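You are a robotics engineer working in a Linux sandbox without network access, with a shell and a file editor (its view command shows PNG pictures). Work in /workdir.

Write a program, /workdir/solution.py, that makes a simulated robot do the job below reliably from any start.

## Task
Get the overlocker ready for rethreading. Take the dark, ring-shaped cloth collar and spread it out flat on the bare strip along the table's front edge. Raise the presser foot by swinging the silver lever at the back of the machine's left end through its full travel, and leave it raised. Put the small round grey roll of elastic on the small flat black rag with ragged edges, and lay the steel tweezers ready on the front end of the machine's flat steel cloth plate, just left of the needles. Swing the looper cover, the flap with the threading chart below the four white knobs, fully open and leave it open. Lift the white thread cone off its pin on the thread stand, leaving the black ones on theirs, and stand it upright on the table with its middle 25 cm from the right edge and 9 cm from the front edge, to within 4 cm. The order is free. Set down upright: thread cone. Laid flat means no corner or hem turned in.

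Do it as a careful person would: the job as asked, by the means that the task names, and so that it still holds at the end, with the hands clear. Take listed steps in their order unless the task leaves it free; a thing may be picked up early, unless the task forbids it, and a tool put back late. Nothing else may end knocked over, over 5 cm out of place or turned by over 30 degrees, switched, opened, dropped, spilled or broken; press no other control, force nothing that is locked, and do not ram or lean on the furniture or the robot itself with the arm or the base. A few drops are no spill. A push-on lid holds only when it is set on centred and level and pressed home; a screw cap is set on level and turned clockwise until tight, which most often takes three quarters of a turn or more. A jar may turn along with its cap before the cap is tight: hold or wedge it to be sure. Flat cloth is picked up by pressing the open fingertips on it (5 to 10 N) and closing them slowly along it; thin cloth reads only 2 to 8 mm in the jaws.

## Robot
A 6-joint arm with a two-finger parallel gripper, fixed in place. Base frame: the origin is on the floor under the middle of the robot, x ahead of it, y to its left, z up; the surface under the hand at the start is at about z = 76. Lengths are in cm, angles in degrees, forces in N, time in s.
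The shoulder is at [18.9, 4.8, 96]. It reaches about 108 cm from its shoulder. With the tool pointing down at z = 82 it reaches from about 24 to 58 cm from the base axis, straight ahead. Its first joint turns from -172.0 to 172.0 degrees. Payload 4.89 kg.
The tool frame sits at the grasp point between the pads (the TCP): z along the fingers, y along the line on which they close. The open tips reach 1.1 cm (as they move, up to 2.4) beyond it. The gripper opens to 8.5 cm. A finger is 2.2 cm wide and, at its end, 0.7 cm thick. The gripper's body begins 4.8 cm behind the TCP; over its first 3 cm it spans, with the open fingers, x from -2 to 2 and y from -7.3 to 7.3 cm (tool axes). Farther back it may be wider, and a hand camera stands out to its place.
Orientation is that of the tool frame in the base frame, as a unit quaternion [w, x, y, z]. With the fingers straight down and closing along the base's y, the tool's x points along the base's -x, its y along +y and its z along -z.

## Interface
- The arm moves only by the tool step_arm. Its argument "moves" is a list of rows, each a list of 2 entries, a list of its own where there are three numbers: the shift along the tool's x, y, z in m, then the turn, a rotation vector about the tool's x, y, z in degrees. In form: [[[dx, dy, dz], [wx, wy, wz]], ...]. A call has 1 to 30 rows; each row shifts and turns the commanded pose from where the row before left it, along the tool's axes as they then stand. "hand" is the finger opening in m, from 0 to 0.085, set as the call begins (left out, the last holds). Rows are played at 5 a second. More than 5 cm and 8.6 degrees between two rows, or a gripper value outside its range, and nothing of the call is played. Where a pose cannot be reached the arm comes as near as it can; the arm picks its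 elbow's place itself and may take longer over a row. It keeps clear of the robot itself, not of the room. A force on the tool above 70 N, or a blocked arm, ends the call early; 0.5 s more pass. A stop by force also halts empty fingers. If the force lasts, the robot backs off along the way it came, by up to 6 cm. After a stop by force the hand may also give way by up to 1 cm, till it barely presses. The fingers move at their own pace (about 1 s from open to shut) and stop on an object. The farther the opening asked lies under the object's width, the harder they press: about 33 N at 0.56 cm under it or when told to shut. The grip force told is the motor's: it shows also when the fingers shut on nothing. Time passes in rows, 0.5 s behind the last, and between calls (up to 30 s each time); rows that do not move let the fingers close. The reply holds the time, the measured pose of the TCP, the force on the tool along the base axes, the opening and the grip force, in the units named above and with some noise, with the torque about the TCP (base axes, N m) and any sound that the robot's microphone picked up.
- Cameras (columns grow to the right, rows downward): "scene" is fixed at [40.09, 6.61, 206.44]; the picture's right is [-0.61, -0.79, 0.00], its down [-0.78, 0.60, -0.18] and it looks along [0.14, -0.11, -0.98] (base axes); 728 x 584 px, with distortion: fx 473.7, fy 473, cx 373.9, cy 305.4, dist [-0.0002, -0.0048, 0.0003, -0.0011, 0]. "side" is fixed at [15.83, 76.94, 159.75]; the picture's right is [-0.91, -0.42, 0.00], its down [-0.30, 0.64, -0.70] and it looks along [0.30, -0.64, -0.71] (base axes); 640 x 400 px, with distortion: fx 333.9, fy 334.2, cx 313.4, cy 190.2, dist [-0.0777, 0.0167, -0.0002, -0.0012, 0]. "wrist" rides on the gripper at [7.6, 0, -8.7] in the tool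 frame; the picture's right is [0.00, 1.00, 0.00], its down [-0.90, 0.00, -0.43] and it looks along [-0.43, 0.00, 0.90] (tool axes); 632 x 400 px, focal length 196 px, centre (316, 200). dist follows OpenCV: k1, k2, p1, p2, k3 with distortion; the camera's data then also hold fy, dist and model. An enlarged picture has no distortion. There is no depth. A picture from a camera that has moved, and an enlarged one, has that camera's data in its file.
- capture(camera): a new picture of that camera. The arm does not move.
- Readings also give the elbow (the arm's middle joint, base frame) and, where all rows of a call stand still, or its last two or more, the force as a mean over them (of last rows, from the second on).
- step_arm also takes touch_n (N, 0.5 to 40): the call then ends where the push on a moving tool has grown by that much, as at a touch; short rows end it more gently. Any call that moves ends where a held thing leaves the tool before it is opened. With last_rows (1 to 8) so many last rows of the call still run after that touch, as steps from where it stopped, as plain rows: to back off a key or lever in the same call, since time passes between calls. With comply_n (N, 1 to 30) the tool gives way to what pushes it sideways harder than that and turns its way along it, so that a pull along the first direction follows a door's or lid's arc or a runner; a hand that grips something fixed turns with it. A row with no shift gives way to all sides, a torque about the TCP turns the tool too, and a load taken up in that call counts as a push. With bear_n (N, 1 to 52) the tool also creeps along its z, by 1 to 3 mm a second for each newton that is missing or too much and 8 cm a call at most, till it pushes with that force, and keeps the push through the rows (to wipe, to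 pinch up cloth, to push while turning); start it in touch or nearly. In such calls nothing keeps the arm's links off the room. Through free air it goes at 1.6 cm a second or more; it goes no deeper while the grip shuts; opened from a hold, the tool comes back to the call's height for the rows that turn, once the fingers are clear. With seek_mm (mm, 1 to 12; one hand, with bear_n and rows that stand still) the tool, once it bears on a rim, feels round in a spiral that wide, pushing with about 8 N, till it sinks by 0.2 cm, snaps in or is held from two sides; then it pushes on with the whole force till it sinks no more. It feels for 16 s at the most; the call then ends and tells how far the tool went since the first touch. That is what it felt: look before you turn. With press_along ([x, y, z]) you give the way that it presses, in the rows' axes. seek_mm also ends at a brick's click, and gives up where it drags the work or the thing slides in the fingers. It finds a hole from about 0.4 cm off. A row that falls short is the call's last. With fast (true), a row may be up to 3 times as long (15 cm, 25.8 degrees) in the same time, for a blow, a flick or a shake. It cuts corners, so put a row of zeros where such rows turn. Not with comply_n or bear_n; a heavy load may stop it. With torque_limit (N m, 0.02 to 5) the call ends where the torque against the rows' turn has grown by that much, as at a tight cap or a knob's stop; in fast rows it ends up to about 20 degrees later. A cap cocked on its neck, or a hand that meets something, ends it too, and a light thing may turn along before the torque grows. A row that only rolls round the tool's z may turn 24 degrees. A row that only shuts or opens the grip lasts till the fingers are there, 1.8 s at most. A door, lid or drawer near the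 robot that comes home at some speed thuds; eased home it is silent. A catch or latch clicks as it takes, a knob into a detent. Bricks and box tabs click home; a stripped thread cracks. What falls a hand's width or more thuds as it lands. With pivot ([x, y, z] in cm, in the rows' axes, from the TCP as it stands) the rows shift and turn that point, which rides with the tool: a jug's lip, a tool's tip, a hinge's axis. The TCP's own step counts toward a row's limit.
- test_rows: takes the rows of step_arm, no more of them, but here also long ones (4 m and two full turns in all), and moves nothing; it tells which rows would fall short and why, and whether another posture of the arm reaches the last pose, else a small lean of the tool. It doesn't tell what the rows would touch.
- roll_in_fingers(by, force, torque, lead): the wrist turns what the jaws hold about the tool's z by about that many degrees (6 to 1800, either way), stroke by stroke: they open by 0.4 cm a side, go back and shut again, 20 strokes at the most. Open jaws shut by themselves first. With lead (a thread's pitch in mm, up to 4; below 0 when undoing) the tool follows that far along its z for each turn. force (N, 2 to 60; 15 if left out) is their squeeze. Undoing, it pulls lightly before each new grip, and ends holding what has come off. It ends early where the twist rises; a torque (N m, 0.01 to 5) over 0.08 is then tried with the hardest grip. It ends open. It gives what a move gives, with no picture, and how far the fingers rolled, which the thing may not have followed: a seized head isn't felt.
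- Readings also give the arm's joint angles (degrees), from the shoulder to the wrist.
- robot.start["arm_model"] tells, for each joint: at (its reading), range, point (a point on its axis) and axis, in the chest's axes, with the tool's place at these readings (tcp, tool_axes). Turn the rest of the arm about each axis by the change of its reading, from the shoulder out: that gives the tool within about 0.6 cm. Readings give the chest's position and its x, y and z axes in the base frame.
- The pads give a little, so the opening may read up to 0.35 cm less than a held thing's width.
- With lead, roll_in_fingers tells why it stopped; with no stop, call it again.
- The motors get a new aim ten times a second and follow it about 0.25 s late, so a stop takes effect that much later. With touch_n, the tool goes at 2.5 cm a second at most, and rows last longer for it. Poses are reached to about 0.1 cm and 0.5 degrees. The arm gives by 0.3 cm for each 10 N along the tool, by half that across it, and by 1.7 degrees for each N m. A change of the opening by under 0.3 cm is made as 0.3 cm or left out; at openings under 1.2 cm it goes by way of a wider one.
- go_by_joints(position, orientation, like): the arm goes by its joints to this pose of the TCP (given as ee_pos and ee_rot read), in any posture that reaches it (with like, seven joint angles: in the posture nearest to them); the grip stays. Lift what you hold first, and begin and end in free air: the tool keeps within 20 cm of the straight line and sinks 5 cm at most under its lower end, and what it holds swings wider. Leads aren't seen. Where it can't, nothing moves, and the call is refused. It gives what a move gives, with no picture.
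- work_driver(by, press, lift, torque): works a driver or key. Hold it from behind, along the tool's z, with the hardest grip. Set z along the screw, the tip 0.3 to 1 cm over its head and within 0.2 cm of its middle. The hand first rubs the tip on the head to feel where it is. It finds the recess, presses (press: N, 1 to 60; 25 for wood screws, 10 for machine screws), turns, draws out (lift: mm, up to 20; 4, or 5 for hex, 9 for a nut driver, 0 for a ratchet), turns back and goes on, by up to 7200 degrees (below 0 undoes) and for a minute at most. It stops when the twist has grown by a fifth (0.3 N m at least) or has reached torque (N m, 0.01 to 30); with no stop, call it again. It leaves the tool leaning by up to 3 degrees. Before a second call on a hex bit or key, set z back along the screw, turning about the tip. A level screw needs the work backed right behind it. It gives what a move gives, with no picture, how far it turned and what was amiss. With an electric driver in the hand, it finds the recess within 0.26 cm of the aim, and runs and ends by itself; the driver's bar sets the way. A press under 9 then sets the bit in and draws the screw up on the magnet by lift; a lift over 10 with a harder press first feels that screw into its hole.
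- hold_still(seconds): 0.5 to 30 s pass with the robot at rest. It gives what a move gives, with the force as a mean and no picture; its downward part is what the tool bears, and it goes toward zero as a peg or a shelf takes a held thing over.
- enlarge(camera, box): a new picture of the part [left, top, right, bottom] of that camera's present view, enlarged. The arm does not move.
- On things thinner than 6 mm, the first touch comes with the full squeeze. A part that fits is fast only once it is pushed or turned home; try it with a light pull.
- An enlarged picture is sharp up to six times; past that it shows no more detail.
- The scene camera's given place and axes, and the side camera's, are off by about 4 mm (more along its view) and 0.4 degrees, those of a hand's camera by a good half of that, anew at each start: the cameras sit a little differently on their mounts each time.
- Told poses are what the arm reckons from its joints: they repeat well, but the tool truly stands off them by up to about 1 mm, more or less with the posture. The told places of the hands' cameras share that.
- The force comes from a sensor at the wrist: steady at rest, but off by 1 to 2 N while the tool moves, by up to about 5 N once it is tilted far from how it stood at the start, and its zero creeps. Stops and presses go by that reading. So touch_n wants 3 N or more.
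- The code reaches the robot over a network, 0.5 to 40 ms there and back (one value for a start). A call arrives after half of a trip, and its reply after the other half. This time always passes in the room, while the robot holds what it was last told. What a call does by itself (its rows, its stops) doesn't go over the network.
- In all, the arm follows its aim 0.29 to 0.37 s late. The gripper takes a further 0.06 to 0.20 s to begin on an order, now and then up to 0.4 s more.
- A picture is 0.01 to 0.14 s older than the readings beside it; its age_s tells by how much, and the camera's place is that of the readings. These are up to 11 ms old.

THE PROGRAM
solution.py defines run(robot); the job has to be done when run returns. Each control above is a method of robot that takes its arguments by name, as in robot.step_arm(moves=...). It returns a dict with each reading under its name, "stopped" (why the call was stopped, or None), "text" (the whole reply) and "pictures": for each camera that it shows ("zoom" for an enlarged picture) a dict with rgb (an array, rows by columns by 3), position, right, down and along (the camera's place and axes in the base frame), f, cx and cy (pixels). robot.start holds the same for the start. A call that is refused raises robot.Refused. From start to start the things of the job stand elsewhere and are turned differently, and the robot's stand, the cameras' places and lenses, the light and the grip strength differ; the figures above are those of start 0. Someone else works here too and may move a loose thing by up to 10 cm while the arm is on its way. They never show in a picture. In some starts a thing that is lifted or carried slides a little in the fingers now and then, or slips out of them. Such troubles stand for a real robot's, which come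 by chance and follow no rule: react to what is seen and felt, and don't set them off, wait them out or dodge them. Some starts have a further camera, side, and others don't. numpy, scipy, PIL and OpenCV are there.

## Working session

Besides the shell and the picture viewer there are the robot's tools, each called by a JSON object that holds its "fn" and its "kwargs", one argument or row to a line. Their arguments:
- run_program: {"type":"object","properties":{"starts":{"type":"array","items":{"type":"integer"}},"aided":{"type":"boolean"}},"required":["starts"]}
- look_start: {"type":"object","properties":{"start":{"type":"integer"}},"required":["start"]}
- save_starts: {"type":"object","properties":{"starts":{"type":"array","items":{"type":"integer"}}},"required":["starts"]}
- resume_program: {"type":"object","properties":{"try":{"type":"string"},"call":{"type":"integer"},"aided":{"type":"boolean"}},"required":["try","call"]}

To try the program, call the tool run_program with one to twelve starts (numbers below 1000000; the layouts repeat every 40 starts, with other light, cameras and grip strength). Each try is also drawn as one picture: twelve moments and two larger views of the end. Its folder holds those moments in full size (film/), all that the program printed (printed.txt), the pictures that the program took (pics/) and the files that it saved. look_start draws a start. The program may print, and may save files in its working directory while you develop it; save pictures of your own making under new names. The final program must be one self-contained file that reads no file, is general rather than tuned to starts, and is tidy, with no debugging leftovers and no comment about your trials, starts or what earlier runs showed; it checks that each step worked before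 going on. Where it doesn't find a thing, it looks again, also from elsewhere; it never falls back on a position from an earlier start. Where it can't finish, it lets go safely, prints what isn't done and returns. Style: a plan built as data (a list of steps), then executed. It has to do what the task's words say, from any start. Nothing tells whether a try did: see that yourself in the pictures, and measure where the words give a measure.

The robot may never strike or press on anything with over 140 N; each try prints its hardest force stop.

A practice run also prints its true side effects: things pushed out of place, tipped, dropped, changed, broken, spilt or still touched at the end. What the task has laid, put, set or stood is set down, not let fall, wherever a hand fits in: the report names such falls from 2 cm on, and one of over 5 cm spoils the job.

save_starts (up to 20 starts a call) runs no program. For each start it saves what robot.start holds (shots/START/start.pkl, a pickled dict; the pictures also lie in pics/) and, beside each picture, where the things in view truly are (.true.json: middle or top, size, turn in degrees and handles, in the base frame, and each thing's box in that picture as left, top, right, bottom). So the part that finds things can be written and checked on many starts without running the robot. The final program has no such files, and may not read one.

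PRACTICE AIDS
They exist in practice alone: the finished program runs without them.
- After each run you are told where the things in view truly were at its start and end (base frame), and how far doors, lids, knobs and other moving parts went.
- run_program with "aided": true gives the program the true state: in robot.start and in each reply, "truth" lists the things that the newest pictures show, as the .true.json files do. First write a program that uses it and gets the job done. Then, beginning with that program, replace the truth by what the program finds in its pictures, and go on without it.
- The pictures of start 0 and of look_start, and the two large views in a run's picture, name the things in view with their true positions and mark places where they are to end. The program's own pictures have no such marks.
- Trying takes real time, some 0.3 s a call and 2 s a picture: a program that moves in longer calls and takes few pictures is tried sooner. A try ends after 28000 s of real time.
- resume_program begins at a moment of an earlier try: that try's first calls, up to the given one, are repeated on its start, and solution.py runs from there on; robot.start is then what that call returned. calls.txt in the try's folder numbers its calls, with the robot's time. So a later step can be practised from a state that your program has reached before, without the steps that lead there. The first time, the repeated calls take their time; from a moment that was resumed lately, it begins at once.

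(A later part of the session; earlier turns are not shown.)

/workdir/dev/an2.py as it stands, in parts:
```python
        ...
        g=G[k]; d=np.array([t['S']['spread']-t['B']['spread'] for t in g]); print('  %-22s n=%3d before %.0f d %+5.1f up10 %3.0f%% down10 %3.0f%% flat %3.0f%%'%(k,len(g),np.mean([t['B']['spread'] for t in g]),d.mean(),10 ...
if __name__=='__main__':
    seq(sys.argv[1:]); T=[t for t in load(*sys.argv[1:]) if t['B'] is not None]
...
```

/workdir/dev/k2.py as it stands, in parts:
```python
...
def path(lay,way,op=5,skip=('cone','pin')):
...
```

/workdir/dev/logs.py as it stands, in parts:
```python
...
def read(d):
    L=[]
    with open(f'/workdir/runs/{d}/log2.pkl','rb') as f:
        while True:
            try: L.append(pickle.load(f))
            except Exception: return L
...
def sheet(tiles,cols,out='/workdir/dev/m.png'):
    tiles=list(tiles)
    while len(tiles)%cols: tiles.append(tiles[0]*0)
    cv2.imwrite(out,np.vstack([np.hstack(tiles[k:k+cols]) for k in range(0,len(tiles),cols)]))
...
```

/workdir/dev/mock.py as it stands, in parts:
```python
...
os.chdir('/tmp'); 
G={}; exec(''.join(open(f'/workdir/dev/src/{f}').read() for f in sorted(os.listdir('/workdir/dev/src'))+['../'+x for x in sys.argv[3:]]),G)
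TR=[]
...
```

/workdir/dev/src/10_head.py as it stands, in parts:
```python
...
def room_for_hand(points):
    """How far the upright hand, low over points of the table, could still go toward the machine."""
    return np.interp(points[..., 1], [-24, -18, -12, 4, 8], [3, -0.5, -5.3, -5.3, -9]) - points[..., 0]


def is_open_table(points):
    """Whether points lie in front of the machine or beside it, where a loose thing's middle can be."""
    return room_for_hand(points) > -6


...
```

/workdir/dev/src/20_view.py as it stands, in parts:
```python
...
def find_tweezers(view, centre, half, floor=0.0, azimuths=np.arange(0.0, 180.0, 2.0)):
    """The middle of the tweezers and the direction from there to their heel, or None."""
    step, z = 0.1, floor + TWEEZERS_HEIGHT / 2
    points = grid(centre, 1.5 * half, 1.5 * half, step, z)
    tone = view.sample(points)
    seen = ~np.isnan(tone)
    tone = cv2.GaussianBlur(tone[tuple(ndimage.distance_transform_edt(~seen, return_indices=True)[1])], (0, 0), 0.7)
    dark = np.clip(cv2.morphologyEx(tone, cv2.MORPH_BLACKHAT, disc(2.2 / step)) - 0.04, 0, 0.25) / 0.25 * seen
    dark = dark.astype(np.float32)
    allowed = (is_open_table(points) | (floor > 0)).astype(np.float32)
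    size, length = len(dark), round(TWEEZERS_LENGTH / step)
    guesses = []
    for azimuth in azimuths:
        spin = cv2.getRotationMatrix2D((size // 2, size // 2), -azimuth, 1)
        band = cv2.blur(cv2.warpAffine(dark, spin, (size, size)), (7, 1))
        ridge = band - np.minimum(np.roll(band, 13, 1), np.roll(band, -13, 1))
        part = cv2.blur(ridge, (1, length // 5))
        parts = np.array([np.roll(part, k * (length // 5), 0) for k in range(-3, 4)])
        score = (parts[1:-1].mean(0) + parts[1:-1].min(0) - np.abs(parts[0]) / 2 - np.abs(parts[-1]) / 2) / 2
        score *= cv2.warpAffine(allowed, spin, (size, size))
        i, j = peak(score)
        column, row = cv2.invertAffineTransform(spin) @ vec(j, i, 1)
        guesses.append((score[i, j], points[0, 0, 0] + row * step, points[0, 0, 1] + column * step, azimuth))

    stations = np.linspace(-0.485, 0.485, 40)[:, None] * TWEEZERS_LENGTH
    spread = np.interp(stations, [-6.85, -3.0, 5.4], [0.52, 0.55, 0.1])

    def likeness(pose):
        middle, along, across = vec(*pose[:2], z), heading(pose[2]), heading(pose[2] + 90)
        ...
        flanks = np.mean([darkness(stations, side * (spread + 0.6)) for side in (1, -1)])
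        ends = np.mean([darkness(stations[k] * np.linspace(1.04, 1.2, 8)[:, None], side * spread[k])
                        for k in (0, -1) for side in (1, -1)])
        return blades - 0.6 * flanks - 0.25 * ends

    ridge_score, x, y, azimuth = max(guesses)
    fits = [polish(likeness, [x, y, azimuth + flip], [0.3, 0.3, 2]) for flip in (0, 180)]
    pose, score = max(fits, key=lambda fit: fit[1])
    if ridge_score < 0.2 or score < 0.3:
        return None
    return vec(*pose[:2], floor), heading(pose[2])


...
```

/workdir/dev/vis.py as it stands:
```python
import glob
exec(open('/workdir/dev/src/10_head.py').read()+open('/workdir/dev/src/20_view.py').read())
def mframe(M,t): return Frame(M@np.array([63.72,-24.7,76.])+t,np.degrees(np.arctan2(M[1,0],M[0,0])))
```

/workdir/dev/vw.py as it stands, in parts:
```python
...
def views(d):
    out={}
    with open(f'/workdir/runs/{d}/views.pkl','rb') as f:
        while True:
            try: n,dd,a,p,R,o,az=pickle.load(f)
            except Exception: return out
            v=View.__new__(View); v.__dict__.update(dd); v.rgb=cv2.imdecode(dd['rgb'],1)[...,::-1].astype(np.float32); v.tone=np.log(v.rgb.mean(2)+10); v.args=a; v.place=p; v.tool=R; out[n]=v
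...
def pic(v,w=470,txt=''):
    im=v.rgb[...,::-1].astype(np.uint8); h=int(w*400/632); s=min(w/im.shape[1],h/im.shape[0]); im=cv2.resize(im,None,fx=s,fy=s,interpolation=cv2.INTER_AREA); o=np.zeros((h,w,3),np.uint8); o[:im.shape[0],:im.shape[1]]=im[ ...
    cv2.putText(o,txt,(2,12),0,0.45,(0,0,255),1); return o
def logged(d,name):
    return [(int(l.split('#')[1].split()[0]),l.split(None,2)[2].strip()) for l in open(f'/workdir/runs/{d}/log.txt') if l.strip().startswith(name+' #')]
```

{"fn": "run_program", "kwargs": {
  "starts": [84,6,30,35]
}}

```text
start 84: the program ran to its end; ended at 322 s after 189 calls; force stops 0; side effects: none; picture: runs/037_start84/film.png
truly, at the start (base frame, cm): collar middle [31.9, 57.6, 80.2], its own corners [[29.0, 58.3, 76.1], [32.9, 52.1, 77.1], [37.8, 56.8, 82.6], [32.8, 64.5, 76.3]], 67% lying open; sewing table front top [17.3, 32.9, 76.0], turned -45.0 degrees; foot lifter lever middle [48.2, 69.1, 95.0], turned to -0.0 degrees (shut 0.0, open 40.0); elastic roll middle [47.3, 29.6, 76.6], turned -126.0 degrees; rag middle [61.9, 23.3, 76.2], its own corners [[54.3, 28.0, 76.1], [63.1, 15.2, 76.2], [71.3, 22.0, 76.1], [59.8, 31.4, 76.1]], 100% lying open; tweezers middle [39.1, 22.3, 76.4], turned 28.0 degrees; cloth plate top [37.5, 55.9, 82.5], turned -45.0 degrees; looper cover middle [49.5, 44.8, 84.5], turned to -0.0 degrees (shut 0.0, open 80.0); part-used thread cone middle [81.7, 28.9, 98.4], turned 15.0 degrees; lamp head middle [40.6, 51.6, 108.6], turned to 0.0 degrees (shut -50.0, open 50.0); foot pressure screw middle [47.2, 60.0, 100.6], turned to 0.0 degrees (shut -180.0, open 180.0); left needle tension knob middle [46.4, 46.6, 93.7], turned to 0.0 degrees (shut -120.0, open 120.0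); right needle tension knob middle [48.7, 44.3, 93.7], turned to 0.0 degrees (shut -120.0, open 120.0); lamp neck middle [55.0, 50.6, 105.2], turned to 0.0 degrees (shut -25.0, open 70.0); needle bar middle [42.9, 54.8, 87.6], slid to 0.0 (shut 0.0, open 2.0); upper looper tension knob middle [51.0, 42.1, 93.7], turned to 0.0 degrees (shut -120.0, open 120.0)
truly, at the end (base frame, cm): collar middle [-5.8, 55.7, 76.6], its own corners [[-11.9, 58.3, 76.1], [-2.3, 52.5, 76.1], [1.4, 54.1, 76.2], [-9.7, 64.6, 76.1]], 96% lying open; sewing table front top [17.3, 32.9, 76.0], turned -45.0 degrees; foot lifter lever middle [48.2, 69.1, 95.0], turned to -0.0 degrees (shut 0.0, open 40.0); elastic roll middle [61.9, 23.6, 76.7], turned -126.0 degrees; rag middle [62.0, 23.2, 76.1], its own corners [[54.4, 27.9, 76.1], [63.2, 15.1, 76.2], [71.4, 21.9, 76.1], [59.9, 31.3, 76.1]], 100% lying open; tweezers middle [37.0, 56.2, 82.7], turned 104.0 degrees; cloth plate top [37.5, 55.9, 82.5], turned -45.0 degrees; looper cover middle [49.5, 44.8, 84.5], turned to -0.0 degrees (shut 0.0, open 80.0); part-used thread cone middle [81.7, 28.9, 98.4], turned 15.0 degrees; lamp head middle [40.6, 51.6, 108.6], turned to 0.0 degrees (shut -50.0, open 50.0); tweezers arm middle [37.0, 56.0, 83.3], turned to -0.0 degrees (shut 0.0, open 4.0); left needle tension knob middle [46.4, 46.6, 93.7], turned to 0.0 degrees (shut -120.0, open 120.0); needle bar middle [42.9, 54.8, 87.6], slid to 0.0 (shut 0.0, open 2.0); right needle tension knob middle [48.7, 44.3, 93.7], turned to 0.0 degrees (shut -120.0, open 120.0); upper looper tension knob middle [51.0, 42.1, 93.7], turned to 0.0 degrees (shut -120.0, open 120.0); cloth trimming middle [41.7, 46.3, 76.6]
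truly, parts that move: foot lifter lever turns from 0 (shut) to 40 (open) degrees: -0 at the start, -0 to -0 on the way, -0 at the end; looper cover turns from 0 (shut) to 80 (open) degrees: -0 at the start, -0 to -0 on the way, -0 at the end; lamp head turns from -50 (shut) to 50 (open) degrees: 0 at the start, 0 to 0 on the way, 0 at the end; foot pressure screw turns from -180 (shut) to 180 (open) degrees: 0 at the start, 0 to 0 on the way, 0 at the end; left needle tension knob turns from -120 (shut) to 120 (open) degrees: 0 at the start, 0 to 0 on the way, 0 at the end; right needle tension knob turns from -120 (shut) to 120 (open) degrees: 0 at the start, 0 to 0 on the way, 0 at the end; lamp neck turns from -25 (shut) to 70 (open) degrees: 0 at the start, 0 to 0 on the way, 0 at the end; needle bar slides from 0 (shut) to 20 (open) mm: 0 at the start, 0 to 0 on the way, 0 at the end
lay the tweezers on the cloth plate: Trouble('test drop')
lay the tweezers on the cloth plate: Trouble('test drop')
lay the tweezers on the cloth plate: Trouble('test drop')
lay the tweezers on the cloth plate: Trouble('test drop')
lay the tweezers on the cloth plate: Trouble('test drop')
True

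start 6: the program ran to its end; ended at 356 s after 227 calls; force stops 0; side effects: threading wire was pushed out of place; tweezers was dropped, not set down; tweezers was let fall 9 cm into its place; picture: runs/037_start6/film.png
truly, at the start (base frame, cm): collar middle [68.3, -6.9, 80.2], its own corners [[66.8, -4.3, 76.1], [65.1, -11.4, 77.1], [71.8, -11.6, 82.6], [73.8, -2.6, 76.3]], 67% lying open; sewing table front top [40.5, -14.0, 76.0], turned -90.0 degrees; foot lifter lever middle [88.0, -10.2, 95.0], turned to -0.0 degrees (shut 0.0, open 40.0); elastic roll middle [48.2, -33.4, 76.6], turned -60.0 degrees; rag middle [65.2, -52.3, 76.2], its own corners [[63.2, -43.6, 76.1], [60.3, -58.9, 76.2], [70.9, -59.8, 76.1], [69.4, -45.1, 76.1]], 100% lying open; tweezers middle [62.2, -32.4, 76.4], turned -82.0 degrees; cloth plate top [71.0, -12.0, 82.5], turned -90.0 degrees; looper cover middle [71.7, -28.4, 84.5], turned to -0.0 degrees (shut 0.0, open 80.0); part-used thread cone middle [83.2, -62.4, 98.4], turned -30.0 degrees; lamp head middle [70.2, -17.2, 108.6], turned to 0.0 degrees (shut -50.0, open 50.0); machine thread middle [75.8, -43.5, 106.5]; lower looper tension knob middle [70.8, -34.5, 93.7], turned to 0.0 degrees (shut -120.0, open 120.0); upper looper tension knob middle [70.8, -31.3, 93.7], turned to 0.0 degrees (shut -120.0, open 120.0); right needle tension knob middle [70.8, -28.1, 93.7], turned to 0.0 degrees (shut -120.0, open 120.0); left needle tension knob middle [70.8, -24.9, 93.7], turned to 0.0 degrees (shut -120.0, open 120.0); needle magnet middle [75.4, -41.5, 98.8], turned -70.0 degrees
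truly, at the end (base frame, cm): collar middle [41.5, 18.9, 76.5], its own corners [[36.3, 24.9, 76.8], [43.5, 16.2, 76.8], [45.3, 12.8, 76.1], [44.9, 28.2, 76.1]], 100% lying open; sewing table front top [40.5, -14.0, 76.0], turned -90.0 degrees; foot lifter lever middle [88.0, -10.2, 95.0], turned to -0.0 degrees (shut 0.0, open 40.0); elastic roll middle [65.4, -52.0, 76.7], turned -60.0 degrees; rag middle [65.2, -52.3, 76.1], its own corners [[63.2, -43.6, 76.1], [60.3, -58.9, 76.2], [70.9, -59.8, 76.1], [69.4, -45.1, 76.1]], 100% lying open; tweezers middle [64.0, -11.0, 76.7], turned -79.0 degrees; cloth plate top [71.0, -12.0, 82.5], turned -90.0 degrees; looper cover middle [71.7, -28.4, 84.5], turned to -0.0 degrees (shut 0.0, open 80.0); part-used thread cone middle [83.2, -62.4, 98.4], turned -30.0 degrees; lamp head middle [70.2, -17.2, 108.6], turned to 0.0 degrees (shut -50.0, open 50.0); left needle tension knob middle [70.8, -24.9, 93.7], turned to 0.0 degrees (shut -120.0, open 120.0); right needle tension knob middle [70.8, -28.1, 93.7], turned to 0.0 degrees (shut -120.0, open 120.0); tweezers arm middle [64.0, -10.8, 76.1], turned to -0.0 degrees (shut 0.0, open 4.0); upper looper tension knob middle [70.8, -31.3, 93.7], turned to 0.0 degrees (shut -120.0, open 120.0); foot pressure screw middle [80.8, -16.0, 100.6], turned to 0.0 degrees (shut -180.0, open 180.0); cloth trimming middle [67.2, -21.8, 76.6]
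truly, parts that move: foot lifter lever turns from 0 (shut) to 40 (open) degrees: -0 at the start, -0 to -0 on the way, -0 at the end; looper cover turns from 0 (shut) to 80 (open) degrees: -0 at the start, -0 to -0 on the way, -0 at the end; lamp head turns from -50 (shut) to 50 (open) degrees: 0 at the start, 0 to 0 on the way, 0 at the end; lower looper tension knob turns from -120 (shut) to 120 (open) degrees: 0 at the start, 0 to 6.1 on the way, 6.1 at the end; upper looper tension knob turns from -120 (shut) to 120 (open) degrees: 0 at the start, 0 to 0 on the way, 0 at the end; right needle tension knob turns from -120 (shut) to 120 (open) degrees: 0 at the start, 0 to 0 on the way, 0 at the end; left needle tension knob turns from -120 (shut) to 120 (open) degrees: 0 at the start, 0 to 0 on the way, 0 at the end; needle bar slides from 0 (shut) to 20 (open) mm: 0 at the start, 0 to 0 on the way, 0 at the end
lay the tweezers on the cloth plate: Trouble('test drop')
lay the tweezers on the cloth plate: Trouble('the fingers found no room beside the tweezers')
lay the tweezers on the cloth plate: Trouble('test drop')
lay the tweezers on the cloth plate: Trouble('test drop')
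lay the tweezers on the cloth plate: Trouble('test drop')
lay the tweezers on the cloth plate: Trouble('test drop')
lay the tweezers on the cloth plate: Trouble('the fingers found no room beside the tweezers')
lay the tweezers on the cloth plate: Trouble('the fingers found no room beside the tweezers')
lay the tweezers on the cloth plate: Trouble('the fingers found no room beside the tweezers')
lay the tweezers on the cloth plate: Trouble('the fingers found no room beside the tweezers')
False

start 30: the program ran to its end; ended at 437 s after 270 calls; force stops 0; side effects: none; picture: runs/037_start30/film.png
truly, at the start (base frame, cm): collar middle [63.3, 18.1, 80.2], its own corners [[61.8, 20.7, 76.1], [60.1, 13.6, 77.1], [66.8, 13.4, 82.6], [68.8, 22.4, 76.3]], 67% lying open; sewing table front top [35.5, 11.0, 76.0], turned -90.0 degrees; foot lifter lever middle [83.0, 14.8, 95.0], turned to -0.0 degrees (shut 0.0, open 40.0); elastic roll middle [47.4, -2.1, 76.6], turned -151.0 degrees; rag middle [60.3, -27.3, 76.2], its own corners [[58.2, -18.6, 76.1], [55.3, -33.9, 76.2], [65.9, -34.8, 76.1], [64.4, -20.1, 76.1]], 100% lying open; tweezers middle [54.4, 3.8, 76.4], turned 82.0 degrees; cloth plate top [66.0, 13.0, 82.5], turned -90.0 degrees; looper cover middle [66.7, -3.4, 84.5], turned to -0.0 degrees (shut 0.0, open 80.0); part-used thread cone middle [78.2, -37.4, 98.4], turned -30.0 degrees; machine thread middle [70.8, -18.5, 106.5]; machine thread middle [74.2, -15.7, 106.5]; needle magnet middle [70.4, -16.5, 98.8], turned -70.0 degrees; machine thread middle [78.0, -9.7, 107.5]; lamp neck middle [74.7, -3.2, 105.2], turned to 0.0 degrees (shut -25.0, open 70.0); lamp button middle [76.7, -15.3, 100.9], slid to -0.0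 (shut 0.0, open 0.2); lower looper tension knob middle [65.8, -9.5, 93.7], turned to 0.0 degrees (shut -120.0, open 120.0)
truly, at the end (base frame, cm): collar middle [36.5, 43.2, 76.3], its own corners [[31.6, 48.6, 76.1], [30.8, 36.9, 76.1], [41.9, 38.1, 76.1], [39.3, 53.5, 76.1]], 100% lying open; sewing table front top [35.5, 11.0, 76.0], turned -90.0 degrees; foot lifter lever middle [83.0, 14.8, 95.0], turned to -0.0 degrees (shut 0.0, open 40.0); elastic roll middle [60.4, -27.3, 76.7], turned -149.0 degrees; rag middle [60.2, -27.8, 76.1], its own corners [[58.3, -19.1, 76.1], [55.2, -34.3, 76.2], [65.9, -35.4, 76.1], [64.5, -20.7, 76.1]], 100% lying open; tweezers middle [65.9, 13.7, 82.7], turned -125.0 degrees; cloth plate top [66.0, 13.0, 82.5], turned -90.0 degrees; looper cover middle [66.7, -3.4, 84.5], turned to -0.0 degrees (shut 0.0, open 80.0); part-used thread cone middle [78.2, -37.4, 98.4], turned -30.0 degrees; lamp head middle [65.2, 7.8, 108.6], turned to 0.0 degrees (shut -50.0, open 50.0); left needle tension knob middle [65.8, 0.1, 93.7], turned to 0.0 degrees (shut -120.0, open 120.0); tweezers arm middle [66.1, 13.9, 83.3], turned to -0.0 degrees (shut 0.0, open 4.0); needle bar middle [69.1, 8.4, 87.6], slid to 0.0 (shut 0.0, open 2.0); right needle tension knob middle [65.8, -3.1, 93.7], turned to 0.0 degrees (shut -120.0, open 120.0); upper looper tension knob middle [65.8, -6.3, 93.7], turned to 0.0 degrees (shut -120.0, open 120.0); cloth trimming middle [62.2, 3.2, 76.6]
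truly, parts that move: foot lifter lever turns from 0 (shut) to 40 (open) degrees: -0 at the start, -0 to -0 on the way, -0 at the end; looper cover turns from 0 (shut) to 80 (open) degrees: -0 at the start, -0 to -0 on the way, -0 at the end; lamp neck turns from -25 (shut) to 70 (open) degrees: 0 at the start, 0 to 0 on the way, 0 at the end; lamp button slides from 0 (shut) to 2 (open) mm: -0 at the start, -0 to -0 on the way, -0 at the end; lower looper tension knob turns from -120 (shut) to 120 (open) degrees: 0 at the start, 0 to 0 on the way, 0 at the end; lamp head turns from -50 (shut) to 50 (open) degrees: 0 at the start, 0 to 0 on the way, 0 at the end; left needle tension knob turns from -120 (shut) to 120 (open) degrees: 0 at the start, 0 to 0 on the way, 0 at the end; right needle tension knob turns from -120 (shut) to 120 (open) degrees: 0 at the start, 0 to 0 on the way, 0 at the end
put the roll of elastic on the rag: Trouble('stopped in row 6: the held thing left the tool; the commanded pose is now the measured one')
lay the tweezers on the cloth plate: Trouble('test drop')
lay the tweezers on the cloth plate: Trouble('the fingers found no room beside the tweezers')
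lay the tweezers on the cloth plate: Trouble('the fingers found no room beside the tweezers')
lay the tweezers on the cloth plate: Trouble('the fingers found no room beside the tweezers')
lay the tweezers on the cloth plate: Trouble('the fingers found no room beside the tweezers')
lay the tweezers on the cloth plate: Trouble('test drop')
lay the tweezers on the cloth plate: Trouble('test drop')
lay the tweezers on the cloth plate: Trouble('test drop')
lay the tweezers on the cloth plate: Trouble('test drop')
True

start 35: the program ran to its end; ended at 324 s after 193 calls; force stops 0; side effects: none; picture: runs/037_start35/film.png
truly, at the start (base frame, cm): collar middle [63.3, -21.9, 80.2], its own corners [[61.8, -19.3, 76.1], [60.1, -26.4, 77.1], [66.8, -26.6, 82.6], [68.8, -17.6, 76.3]], 67% lying open; sewing table front top [35.5, -29.0, 76.0], turned -90.0 degrees; foot lifter lever middle [83.0, -25.2, 95.0], turned to -0.0 degrees (shut 0.0, open 40.0); elastic roll middle [43.7, -49.5, 76.6], turned -17.0 degrees; rag middle [60.2, -67.3, 76.2], its own corners [[58.2, -58.6, 76.1], [55.3, -73.9, 76.2], [65.9, -74.8, 76.1], [64.4, -60.1, 76.1]], 100% lying open; tweezers middle [52.9, -51.6, 76.4], turned -117.0 degrees; cloth plate top [66.0, -27.0, 82.5], turned -90.0 degrees; looper cover middle [66.7, -43.4, 84.5], turned to -0.0 degrees (shut 0.0, open 80.0); part-used thread cone middle [78.2, -77.4, 98.4], turned -30.0 degrees
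truly, at the end (base frame, cm): collar middle [36.4, 3.8, 76.3], its own corners [[32.8, 10.0, 76.2], [29.4, -1.3, 76.1], [40.6, -2.2, 76.1], [41.3, 13.4, 76.1]], 100% lying open; sewing table front top [35.5, -29.0, 76.0], turned -90.0 degrees; foot lifter lever middle [83.0, -25.2, 95.0], turned to -0.0 degrees (shut 0.0, open 40.0); elastic roll middle [60.2, -67.4, 76.7], turned -18.0 degrees; rag middle [60.3, -67.3, 76.1], its own corners [[58.3, -58.7, 76.1], [55.3, -74.0, 76.2], [66.0, -74.9, 76.1], [64.5, -60.2, 76.1]], 100% lying open; tweezers middle [66.2, -26.3, 82.7], turned -126.0 degrees; cloth plate top [66.0, -27.0, 82.5], turned -90.0 degrees; looper cover middle [66.7, -43.4, 84.5], turned to -0.0 degrees (shut 0.0, open 80.0); part-used thread cone middle [78.2, -77.4, 98.4], turned -30.0 degrees; lamp head middle [65.2, -32.2, 108.6], turned to 0.0 degrees (shut -50.0, open 50.0); left needle tension knob middle [65.8, -39.9, 93.7], turned to 0.0 degrees (shut -120.0, open 120.0); tweezers arm middle [66.4, -26.1, 83.3], turned to -0.0 degrees (shut 0.0, open 4.0); needle bar middle [69.1, -31.6, 87.6], slid to 0.0 (shut 0.0, open 2.0); right needle tension knob middle [65.8, -43.1, 93.7], turned to 0.0 degrees (shut -120.0, open 120.0); upper looper tension knob middle [65.8, -46.3, 93.7], turned to 0.0 degrees (shut -120.0, open 120.0); cloth trimming middle [62.2, -36.8, 76.6]
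truly, parts that move: foot lifter lever turns from 0 (shut) to 40 (open) degrees: -0 at the start, -0 to -0 on the way, -0 at the end; looper cover turns from 0 (shut) to 80 (open) degrees: -0 at the start, -0 to -0 on the way, -0 at the end; lamp head turns from -50 (shut) to 50 (open) degrees: 0 at the start, 0 to 0 on the way, 0 at the end; lamp neck turns from -25 (shut) to 70 (open) degrees: 0 at the start, 0 to 0 on the way, 0 at the end; upper looper tension knob turns from -120 (shut) to 120 (open) degrees: 0 at the start, 0 to 0 on the way, 0 at the end; right needle tension knob turns from -120 (shut) to 120 (open) degrees: 0 at the start, 0 to 0 on the way, 0 at the end; lower looper tension knob turns from -120 (shut) to 120 (open) degrees: 0 at the start, 0 to 0 on the way, 0 at the end; needle bar slides from 0 (shut) to 20 (open) mm: 0 at the start, 0 to 0 on the way, 0 at the end
put the roll of elastic on the rag: Trouble('the fingers closed to 0.00 cm, which is not the thing')
lay the tweezers on the cloth plate: Trouble('test drop')
lay the tweezers on the cloth plate: Trouble('the fingers found no room beside the tweezers')
lay the tweezers on the cloth plate: Trouble('test drop')
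lay the tweezers on the cloth plate: Trouble('test drop')
lay the tweezers on the cloth plate: Trouble('test drop')
lay the tweezers on the cloth plate: Trouble('test drop')
True
```

```bash
cd /workdir; for s in 6 30; do echo == $s; awk '/STEP lay the tw/{f=1} f' runs/037_start$s/log.txt | grep -E "STEP|find_tw|pick_tw|DROP|touch_n': 4|bear_n|play 4 0.0" | sed 's/stopped in row/@/; s/the force on the tool changed.*//; s/array//g; s/   */ /g; s/{.touch_n.: 4.0}/T/' | cut -c1-110 | head -75; done
```

```text
== 6
STEP lay the tweezers on the cloth plate
 find_tweezers #10 (([-7.04, -2.61, 0. ]), ([-0.16, 0.99, 0. ]))
 find_tweezers #11 (([-7.01, -2.62, 0. ]), ([-0.16, 0.99, 0. ]))
 play 7 None T [-7.77 1.97 2.5 ] F [-0.4, -0.1, 0.2] op 2.08 t 75.4 
 play 4 0.0 [-7.74 2.03 2.49] F [0.0, -0.2, 0.3] op 0.32 t 77.5 
 pick_tweezers #11 4.7
DROP [-8. 22.72 11.49]
STEP lay the tweezers on the cloth plate
 find_tweezers #12 (([ 1.46, -6.54, 0. ]), ([ 1. , -0.03, 0. ]))
 find_tweezers #13 (([ 1.2 , -6.43, 0. ]), ([1. , 0.02, 0. ]))
 play 10 None T [ 0.71 -6.42 2.6 ] F [0.6, 0.0, 2.3] op 0.0 t 111.5 @ 8: 
 play 9 None {'bear_n': 3} [-9.74 -6.33 2.6 ] F [1.1, 0.1, 2.7] op 0.0 t 114.0 
 find_tweezers #14 (([-0.27, -4.09, 0. ]), ([ 0.9 , -0.43, 0. ]))
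 find_tweezers #15 (([ 0.52, -5.06, 0. ]), ([-0.92, 0.38, 0. ]))
STEP lay the tweezers on the cloth plate
 find_tweezers #16 None
 find_tweezers #17 (([-11.04, 14.99, 0. ]), ([-0.59, -0.81, 0. ]))
 find_tweezers #18 (([-9.4 , 17.24, 0. ]), ([-0.62, -0.78, 0. ]))
 play 7 None T [-9.42 17.24 2.52] F [0.0, -0.2, 0.0] op 2.21 t 136.9 
 play 4 0.0 [-9.42 17.24 2.52] F [-0.1, -0.1, 0.0] op 0.79 t 139.1 
 pick_tweezers #18 0.0
DROP [-10. 19.61 11.63]
STEP lay the tweezers on the cloth plate
 find_tweezers #19 (([-7.82, 17.48, 0. ]), ([0.68, 0.74, 0. ]))
 find_tweezers #20 (([-8.14, 17.46, 0. ]), ([-0.72, -0.69, 0. ]))
 play 10 None T [-8.71 17.45 3.07] F [0.7, -0.2, 3.0] op 0.0 t 168.6 @ 7: 
 play 5 None {'bear_n': 3} [-13.56 17.43 3.08] F [1.3, -0.4, 3.1] op 0.0 t 170.3 
 find_tweezers #21 (([-12.87, 17.41, 0. ]), ([-0.72, -0.69, 0. ]))
 find_tweezers #22 (([-12.85, 17.57, 0. ]), ([-0.73, -0.69, 0. ]))
 play 7 None T [-12.91 17.53 2.48] F [0.0, 0.4, 0.3] op 2.21 t 179.3 
 play 4 0.0 [-12.91 17.53 2.48] F [0.2, 0.1, 0.1] op 0.79 t 181.4 
 pick_tweezers #22 0.0
DROP [-13. 20.12 11.63]
STEP lay the tweezers on the cloth plate
 find_tweezers #23 (([-11.07, 18.29, 0. ]), ([0.74, 0.68, 0. ]))
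 find_tweezers #24 (([-10.81, 17.93, 0. ]), ([-0.71, -0.71, 0. ]))
 play 6 None T [-10.83 17.9 2.55] F [0.0, -0.3, 0.7] op 2.23 t 211.2 
 play 4 0.0 [-10.83 17.91 2.55] F [-0.1, 0.0, 0.7] op 0.79 t 213.3 
 pick_tweezers #24 0.0
DROP [-6.5 19.71 11.63]
STEP lay the tweezers on the cloth plate
 find_tweezers #25 (([-11.57, 20.37, 0. ]), ([0.39, 0.92, 0. ]))
 find_tweezers #26 (([-11.57, 20.32, 0. ]), ([0.39, 0.92, 0. ]))
 play 7 None T [-11.56 20.28 2.48] F [-0.2, 0.1, 0.6] op 2.23 t 244.0 
 play 4 0.0 [-11.57 20.29 2.47] F [-0.4, 0.2, 0.3] op 0.48 t 246.1 
 pick_tweezers #26 -0.0
DROP [-5. 19.28 11.63]
STEP lay the tweezers on the cloth plate
 find_tweezers #27 (([-5.9 , 18.89, 0. ]), ([-0.12, 0.99, 0. ]))
 find_tweezers #28 (([-6.03, 18.46, 0. ]), ([ 0.07, -1. , 0. ]))
 play 10 None T [-6.6 18.56 3.06] F [0.1, 0.3, 3.4] op 0.0 t 276.3 @ 7: 
 play 6 None {'bear_n': 3} [-13.58 18.53 2.93] F [0.6, -0.2, 1.3] op 0.0 t 278.2 
 find_tweezers #29 (([-5.24, 18.79, 0. ]), ([-0.19, 0.98, 0. ]))
 find_tweezers #30 (([-5.36, 18.53, 0. ]), ([ 0.17, -0.99, 0. ]))
STEP lay the tweezers on the cloth plate
 find_tweezers #31 (([-5.23, 18.8 , 0. ]), ([-0.19, 0.98, 0. ]))
 find_tweezers #32 (([-5.31, 18.6 , 0. ]), ([ 0.15, -0.99, 0. ]))
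 play 10 None T [-5.8 18.61 3.08] F [0.3, -0.3, 3.1] op 0.0 t 297.8 @ 7: 
 play 7 None {'bear_n': 3} [-13.56 18.66 2.91] F [0.4, 0.0, 1.6] op 0.0 t 299.9 
 find_tweezers #33 (([-5.13, 18.8 , 0. ]), ([-0.2 , 0.98, 0. ]))
 find_tweezers #34 (([-5.2 , 18.62, 0. ]), ([ 0.16, -0.99, 0. ]))
STEP lay the tweezers on the cloth plate
 find_tweezers #35 (([-5.06, 18.83, 0. ]), ([-0.2 , 0.98, 0. ]))
 find_tweezers #36 (([-5.21, 18.59, 0. ]), ([ 0.16, -0.99, 0. ]))
 play 10 None T [-5.72 18.5 3.07] F [0.1, 0.0, 3.9] op 0.0 t 319.5 @ 7: 
 play 7 None {'bear_n': 3} [-13.48 18.47 2.98] F [0.4, 0.5, 1.6] op 0.0 t 321.6 
 find_tweezers #37 (([-5.06, 18.83, 0. ]), ([-0.21, 0.98, 0. ]))
 find_tweezers #38 (([-5.12, 18.58, 0. ]), ([ 0.18, -0.98, 0. ]))
STEP lay the tweezers on the cloth plate
 find_tweezers #39 (([-5. , 18.83, 0. ]), ([-0.2 , 0.98, 0. ]))
 find_tweezers #40 (([-5.13, 18.67, 0. ]), ([ 0.17, -0.99, 0. ]))
 play 10 None T [-5.65 18.72 3.05] F [0.3, 0.1, 3.5] op 0.0 t 341.2 @ 7: 
 play 7 None {'bear_n': 3} [-13.53 18.71 2.94] F [0.9, -0.1, 1.8] op 0.0 t 343.3 
 find_tweezers #41 (([-4.95, 18.89, 0. ]), ([-0.22, 0.98, 0. ]))
 find_tweezers #42 (([-5.01, 18.65, 0. ]), ([ 0.18, -0.98, 0. ]))
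== 30
STEP lay the tweezers on the cloth plate
 find_tweezers #13 (([-9.13, 8.4 , 0. ]), ([-0.15, -0.99, 0. ]))
 find_tweezers #14 (([-9.13, 8.45, 0. ]), ([-0.14, -0.99, 0. ]))
 play 7 None T [-9.13 8.47 2.53] F [-0.6, 0.0, 0.4] op 2.12 t 104.4 
 play 4 0.0 [-9.14 8.47 2.53] F [-0.3, 0.0, 0.4] op 0.47 t 106.5 
 pick_tweezers #14 0.0
DROP [-5. 18.87 11.63]
STEP lay the tweezers on the cloth plate
 find_tweezers #15 (([-4.98, 22.45, 0. ]), ([0.14, 0.99, 0. ]))
 find_tweezers #16 (([-5.89, 21.67, 0. ]), ([0.25, 0.97, 0. ]))
 play 10 None T [-6.47 21.71 2.91] F [1.1, 3.1, 2.4] op 0.0 t 138.3 @ 8: 
 play 6 None {'bear_n': 3} [-13.5 21.72 2.68] F [1.1, 2.9, 0.7] op 0.0 t 140.2 
 find_tweezers #17 (([-4.83, 25.14, 0. ]), ([-0.22, -0.97, 0. ]))
 find_tweezers #18 (([-5.8 , 21.57, 0. ]), ([-0.16, -0.99, 0. ]))
STEP lay the tweezers on the cloth plate
 find_tweezers #19 (([-4.78, 25.22, 0. ]), ([-0.22, -0.97, 0. ]))
 find_tweezers #20 (([-5.82, 21.55, 0. ]), ([-0.16, -0.99, 0. ]))
 play 10 None T [-6.43 21.56 2.91] F [0.5, 2.7, 2.3] op 0.0 t 162.1 @ 7: 
 play 6 None {'bear_n': 3} [-13.6 21.55 2.7 ] F [1.0, 2.8, 1.0] op 0.0 t 164.0 
 find_tweezers #21 (([-5.07, 21.9 , 0. ]), ([0.12, 0.99, 0. ]))
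 find_tweezers #22 (([-5.74, 21.82, 0. ]), ([0.25, 0.97, 0. ]))
STEP lay the tweezers on the cloth plate
 find_tweezers #23 (([-4.98, 23.83, 0. ]), ([-0.22, -0.98, 0. ]))
 find_tweezers #24 (([-5.73, 21.96, 0. ]), ([0.25, 0.97, 0. ]))
 play 10 None T [-6.31 21.99 2.91] F [1.0, 2.7, 2.7] op 0.0 t 184.6 @ 7: 
 play 7 None {'bear_n': 3} [-13.55 21.95 2.68] F [1.5, 2.9, 1.1] op 0.0 t 186.7 
 find_tweezers #25 (([-4.68, 24. , 0. ]), ([0.13, 0.99, 0. ]))
 find_tweezers #26 (([-5.42, 21.7 , 0. ]), ([-0.23, -0.97, 0. ]))
STEP lay the tweezers on the cloth plate
 find_tweezers #27 (([-4.5 , 25.64, 0. ]), ([-0.24, -0.97, 0. ]))
 find_tweezers #28 (([-5.71, 21.57, 0. ]), ([-0.16, -0.99, 0. ]))
 play 10 None T [-6.22 21.63 2.98] F [1.0, 3.3, 2.6] op 0.0 t 207.3 @ 7: 
 play 7 None {'bear_n': 3} [-13.47 21.56 2.82] F [1.3, 3.1, 0.7] op 0.0 t 209.4 
 find_tweezers #29 (([-5.21, 23.66, 0. ]), ([0.26, 0.97, 0. ]))
 find_tweezers #30 (([-5.65, 21.65, 0. ]), ([0.25, 0.97, 0. ]))
STEP lay the tweezers on the cloth plate
 find_tweezers #31 (([-4.99, 24.7 , 0. ]), ([-0.18, -0.98, 0. ]))
 find_tweezers #32 (([-5.2 , 21.65, 0. ]), ([0.13, 0.99, 0. ]))
 play 10 None T [-5.66 21.72 3.06] F [1.9, 2.9, 2.5] op 0.0 t 230.1 @ 7: 
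 play 7 None {'bear_n': 3} [-13.41 21.72 3.04] F [1.5, 2.9, 0.7] op 0.0 t 232.2 
 find_tweezers #33 (([-10.17, 22.38, 0. ]), ([-0.14, 0.99, 0. ]))
 find_tweezers #34 (([-10.45, 22.47, 0. ]), ([ 0.04, -1. , 0. ]))
 play 7 None T [-10.46 22.41 2.54] F [-0.4, -0.2, 0.8] op 2.2 t 243.2 
 play 4 0.0 [-10.46 22.41 2.54] F [-0.3, 0.0, 0.5] op 0.8 t 245.3 
 pick_tweezers #34 -0.0
DROP [-8. 20.15 11.63]
STEP lay the tweezers on the cloth plate
 find_tweezers #35 (([-6.02, 17.53, 0. ]), ([0.79, 0.62, 0. ]))
 find_tweezers #36 (([-6.45, 17.33, 0. ]), ([0.77, 0.63, 0. ]))
 play 10 None T [-6.94 17.34 3.37] F [0.9, 3.2, 2.3] op 0.0 t 276.0 @ 6: 
 play 6 None {'bear_n': 3} [-13.46 17.32 3.24] F [1.1, 2.8, 1.1] op 0.0 t 277.9 
 find_tweezers #37 (([-6.78, 17.81, 0. ]), ([0.78, 0.63, 0. ]))
 find_tweezers #38 (([-7.16, 17.94, 0. ]), ([-0.81, -0.59, 0. ]))
 play 7 None T [-9.16 16.44 2.52] F [-0.4, 0.2, 0.7] op 2.2 t 286.6 
 play 4 0.0 [-9.16 16.44 2.52] F [-0.4, 0.2, 0.7] op 0.75 t 288.7 
 pick_tweezers #38 2.5
DROP [-13. 18.42 11.56]
STEP lay the tweezers on the cloth plate
 find_tweezers #39 (([-13.71, 19.65, 0. ]), ([0.38, 0.93, 0. ]))
 find_tweezers #40 (([-14.24, 19.69, 0. ]), ([-0.38, -0.93, 0. ]))
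 play 7 None T [-14.25 19.64 2.59] F [-0.6, 0.2, 0.7] op 2.2 t 322.7 
 play 4 0.0 [-14.25 19.64 2.59] F [-0.5, 0.6, 0.4] op 0.8 t 324.8 
 pick_tweezers #40 0.0
DROP [-10. 18.52 11.63]
STEP lay the tweezers on the cloth plate
 find_tweezers #41 (([-8.26, 18.06, 0. ]), ([-0.46, -0.89, 0. ]))
 find_tweezers #42 (([-8.31, 18.07, 0. ]), ([-0.45, -0.89, 0. ]))
 play 10 None T [-8.8 18.09 3.26] F [0.3, 3.4, 1.9] op 0.0 t 354.0 @ 6: 
 play 4 None {'bear_n': 3} [-13.5 18.07 3.23] F [1.6, 2.9, 1.0] op 0.0 t 355.5 
 find_tweezers #43 (([-8.73, 18.12, 0. ]), ([-0.44, -0.9 , 0. ]))
 find_tweezers #44 (([-8.86, 18.14, 0. ]), ([-0.44, -0.9 , 0. ]))
 play 7 None T [-9.93 15.92 2.58] F [0.3, 0.2, 0.7] op 2.2 t 365.0 
 play 4 0.0 [-9.93 15.92 2.57] F [-0.1, 0.2, 0.5] op 0.4 t 367.1 
 pick_tweezers #44 2.5
DROP [-6.5 18.78 11.56]
```

```bash
cd /workdir/dev; cat > t1.py <<'E'
from vw import *
V=views('037_start6'); W=views('037_start30')
sheet([pic(V[n],420,str(n)) for n in (11,12,13,15,18,28,32)]+[pic(W[n],420,'30:'+str(n)) for n in (16,18,32,36,42)],3)
E
python t1.py
```

```text
(no output)
```

View /workdir/dev/m.png

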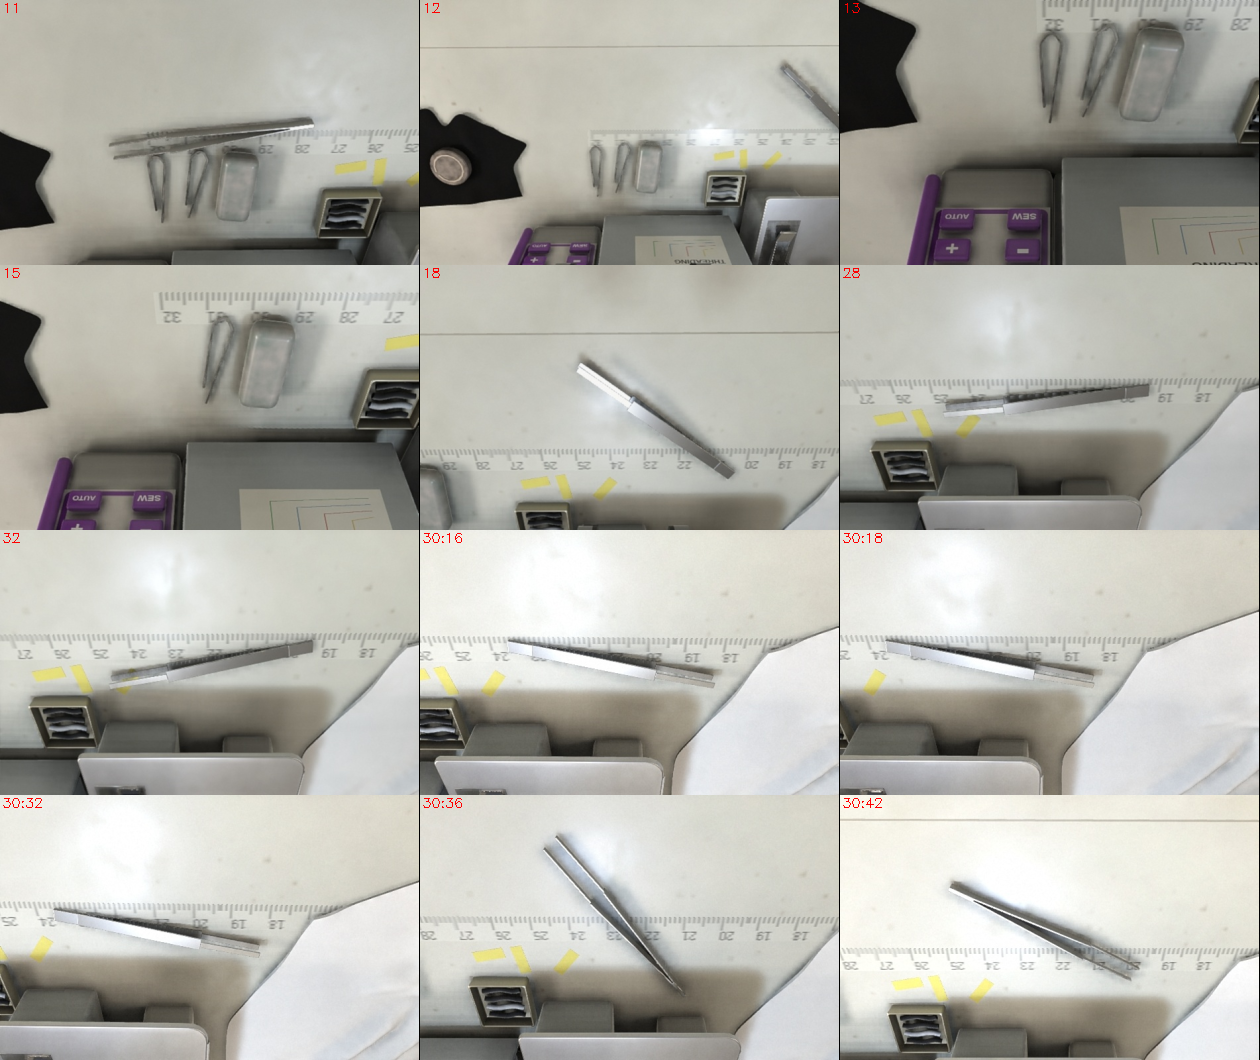

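```bash
cd /workdir/dev; python - <<'E'
def sub(f,a,b,n=1):
    s=open('src/'+f).read(); assert s.count(a)==n,(f,a,s.count(a)); open('src/'+f,'w').write(s.replace(a,b))
sub('10_head.py','''    """Whether points lie in front of the machine or beside it, where a loose thing's middle can be."""
    return room_for_hand(points) > -6
''','''    """Whether points lie in front of the machine or beside it."""
    return room_for_hand(points) > -7
''')
sub('20_view.py','''    allowed = (is_open_table(points) | (floor > 0)).astype(np.float32)
''','')
sub('20_view.py','''        score *= cv2.warpAffine(allowed, spin, (size, size))
''','')
sub('20_view.py','''    seen = ~np.isnan(tone)
    tone = cv2.GaussianBlur(''','''    seen = ~np.isnan(tone) & (is_open_table(points) | (floor > 0))
    tone = cv2.GaussianBlur(''')
E
cat vis.py | head -20
cat > t2.py <<'E'
from vw import *
import vis,re,os,glob
from multiprocessing import Pool
src=''.join(open(f'/workdir/dev/src/{f}').read() for f in ('10_head.py','20_view.py')).replace("    if ridge_score < 0.2","    LAST[:]=[ridge_score,score,pose]\n    if ridge_score < 0.2")
G={'LAST':[]}; exec(src,G)
def one(d):
    try: V=views(d)
    except Exception: return []
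    out=[]
    for n,txt in logged(d,'find_tweezers'):
        v=V[n]; c,h=v.args[:2]
        if c[2]>1: continue
        r=G['find_tweezers'](v,np.array(c),h); L=G['LAST']; out.append((d,n,h,round(float(L[0]),2),round(float(L[1]),2),np.round(L[2],1).tolist(),txt[7:28]))
    return out
if __name__=='__main__':
    D=[os.path.basename(os.path.dirname(f)) for f in sorted(glob.glob('/workdir/runs/*/views.pkl')) if f.split('/')[3]>='025']
    R=[r for o in Pool(8).map(one,D) for r in o]; pickle.dump(R,open('/tmp/tw.pkl','wb'))
    print(len(R))
    for r in sorted(R,key=lambda r:r[3]+r[4])[:45]: print(r)
E
time python t2.py
```

```text
import glob
exec(open('/workdir/dev/src/10_head.py').read()+open('/workdir/dev/src/20_view.py').read())
def mframe(M,t): return Frame(M@np.array([63.72,-24.7,76.])+t,np.degrees(np.arctan2(M[1,0],M[0,0])))
180
('036_start44', 39, 9, 0.0, 0.0, [0.6, -0.8, 38.2], '[ 7.43, 10.43,  0.  ]')
('036_start44', 41, 9, 0.0, 0.0, [43.1, 21.1, 136.0], '[23.94,  8.81,  0.  ]')
('036_start44', 42, 14, 0.0, 0.0, [53.7, 21.3, 136.0], '[13.44,  4.21,  0.  ]')
('036_start44', 43, 9, 0.0, 0.0, [32.5, 4.5, 136.0], '[10.18, 11.18,  0.  ]')
('036_start44', 57, 9, 0.0, 0.0, [43.1, 23.1, 136.0], '[30.69, 30.08,  0.  ]')
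('036_start44', 58, 14, 0.0, 0.0, [53.7, 23.3, 136.0], '[34.31,  4.75,  0.  ]')
('036_start44', 59, 9, 0.0, 0.0, [53.4, 5.1, 136.0], '[39.16, 17.51,  0.  ]')
('036_start44', 60, 14, 0.0, 0.0, [64.0, 5.3, 136.0], '[45.07, 10.83,  0.  ]')
('036_start44', 61, 9, 0.0, 0.0, [64.2, 11.2, 136.0], '[49.1 , 21.28,  0.  ]')
('036_start44', 62, 14, 0.0, 0.0, [74.8, 11.3, 136.0], '[51.79, -3.48,  0.  ]')
('036_start44', 63, 9, 0.0, 0.0, [70.9, -3.1, 136.0], '[ 58.54, -13.95,   0.')
('036_start44', 64, 14, 0.0, 0.0, [81.5, -3.0, 136.0], '[51.64, 10.61,  0.  ]')
('036_start44', 65, 9, 0.0, 0.0, [70.7, 10.9, 136.0], '[55.17, 22.54,  0.  ]')
('036_start44', 66, 14, 0.0, 0.0, [81.3, 11.1, 136.0], '[51.77, -3.71,  0.  ]')
('036_start44', 67, 9, 0.0, 0.0, [70.9, -3.4, 136.0], '[58.96,  9.19,  0.  ]')
('036_start44', 56, 14, 0.08, 0.15, [-4.3, -6.0, 2.1], '[24.02, 22.77,  0.  ]')
('037_start84', 12, 14, 0.17, 0.1, [-8.9, -24.3, 91.5], '')
('036_start44', 33, 14, 0.15, 0.14, [-7.5, -21.6, 262.6], '')
('036_start44', 40, 14, 0.2, 0.26, [-0.8, -0.7, 85.7], '[24.01, 20.77,  0.  ]')
('037_start6', 15, 9, 0.21, 0.27, [-3.9, 1.8, 75.3], '[ 0.52, -5.06,  0.  ]')
('037_start6', 16, 14, 0.24, 0.24, [-2.5, -18.4, 222.2], '')
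('037_start35', 15, 14, 0.33, 0.18, [-5.1, -24.8, 96.1], '')
('037_start6', 13, 9, 0.29, 0.27, [-3.4, -3.3, 312.6], '[ 1.2 , -6.43,  0.  ]')
('037_start6', 14, 14, 0.23, 0.35, [-1.7, 4.3, 98.7], '[-0.27, -4.09,  0.  ]')
('037_start84', 13, 14, 0.31, 0.51, [-10.7, 14.1, 55.8], '[-10.51,  14.29,   0.')
('037_start6', 12, 14, 0.37, 0.49, [-10.9, 15.2, 234.1], '[ 1.46, -6.54,  0.  ]')
('037_start30', 45, 14, 0.47, 0.41, [-5.5, 13.6, 222.2], '[-4.2 , 14.93,  0.  ]')
('037_start30', 29, 14, 0.45, 0.45, [-5.2, 23.7, 74.9], '[-5.21, 23.66,  0.  ]')
('037_start6', 17, 14, 0.41, 0.52, [-11.0, 15.0, 233.3], '[-11.04,  14.99,   0.')
('037_start30', 19, 14, 0.46, 0.48, [-5.1, 22.1, 83.3], '[-4.78, 25.22,  0.  ]')
('037_start30', 25, 14, 0.48, 0.46, [-4.7, 24.0, 82.8], '[-4.68, 24.  ,  0.  ]')
('037_start30', 27, 14, 0.47, 0.47, [-4.6, 25.2, 256.7], '[-4.5 , 25.64,  0.  ]')
('037_start30', 31, 14, 0.48, 0.47, [-5.0, 24.7, 259.7], '[-4.99, 24.7 ,  0.  ]')
('037_start30', 47, 14, 0.47, 0.48, [-11.6, 16.5, 228.4], '[-11.59,  16.49,   0.')
('037_start84', 17, 14, 0.51, 0.45, [-6.9, 14.3, 216.7], '[-6.67, 14.55,  0.  ]')
('037_start30', 21, 14, 0.5, 0.5, [-5.1, 22.0, 83.1], '[-5.07, 21.9 ,  0.  ]')
('037_start30', 23, 14, 0.53, 0.47, [-5.0, 23.8, 257.5], '[-4.98, 23.83,  0.  ]')
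('037_start30', 33, 14, 0.5, 0.5, [-10.2, 22.4, 98.2], '[-10.17,  22.38,   0.')
('037_start30', 17, 14, 0.52, 0.5, [-4.8, 25.1, 257.1], '[-4.83, 25.14,  0.  ]')
('037_start6', 27, 14, 0.54, 0.54, [-5.9, 18.9, 96.8], '[-5.9 , 18.89,  0.  ]')
('037_start30', 46, 9, 0.57, 0.54, [-5.5, 13.8, 222.2], '[-5.13, 14.34,  0.  ]')
('037_start30', 34, 9, 0.6, 0.53, [-10.5, 22.5, 272.1], '[-10.45,  22.47,   0.')
('037_start84', 21, 14, 0.58, 0.55, [-7.1, 19.8, 237.2], '[-7.14, 19.84,  0.  ]')
('037_start84', 19, 14, 0.62, 0.53, [-13.5, 14.9, 224.4], '[-13.53,  14.95,   0.')
('036_start44', 37, 9, 0.61, 0.55, [-4.6, 10.9, 136.6], '[7.98, 7.75, 0.  ]), ')
real	0m34.528s
user	1m1.018s
sys	0m5.335s
```

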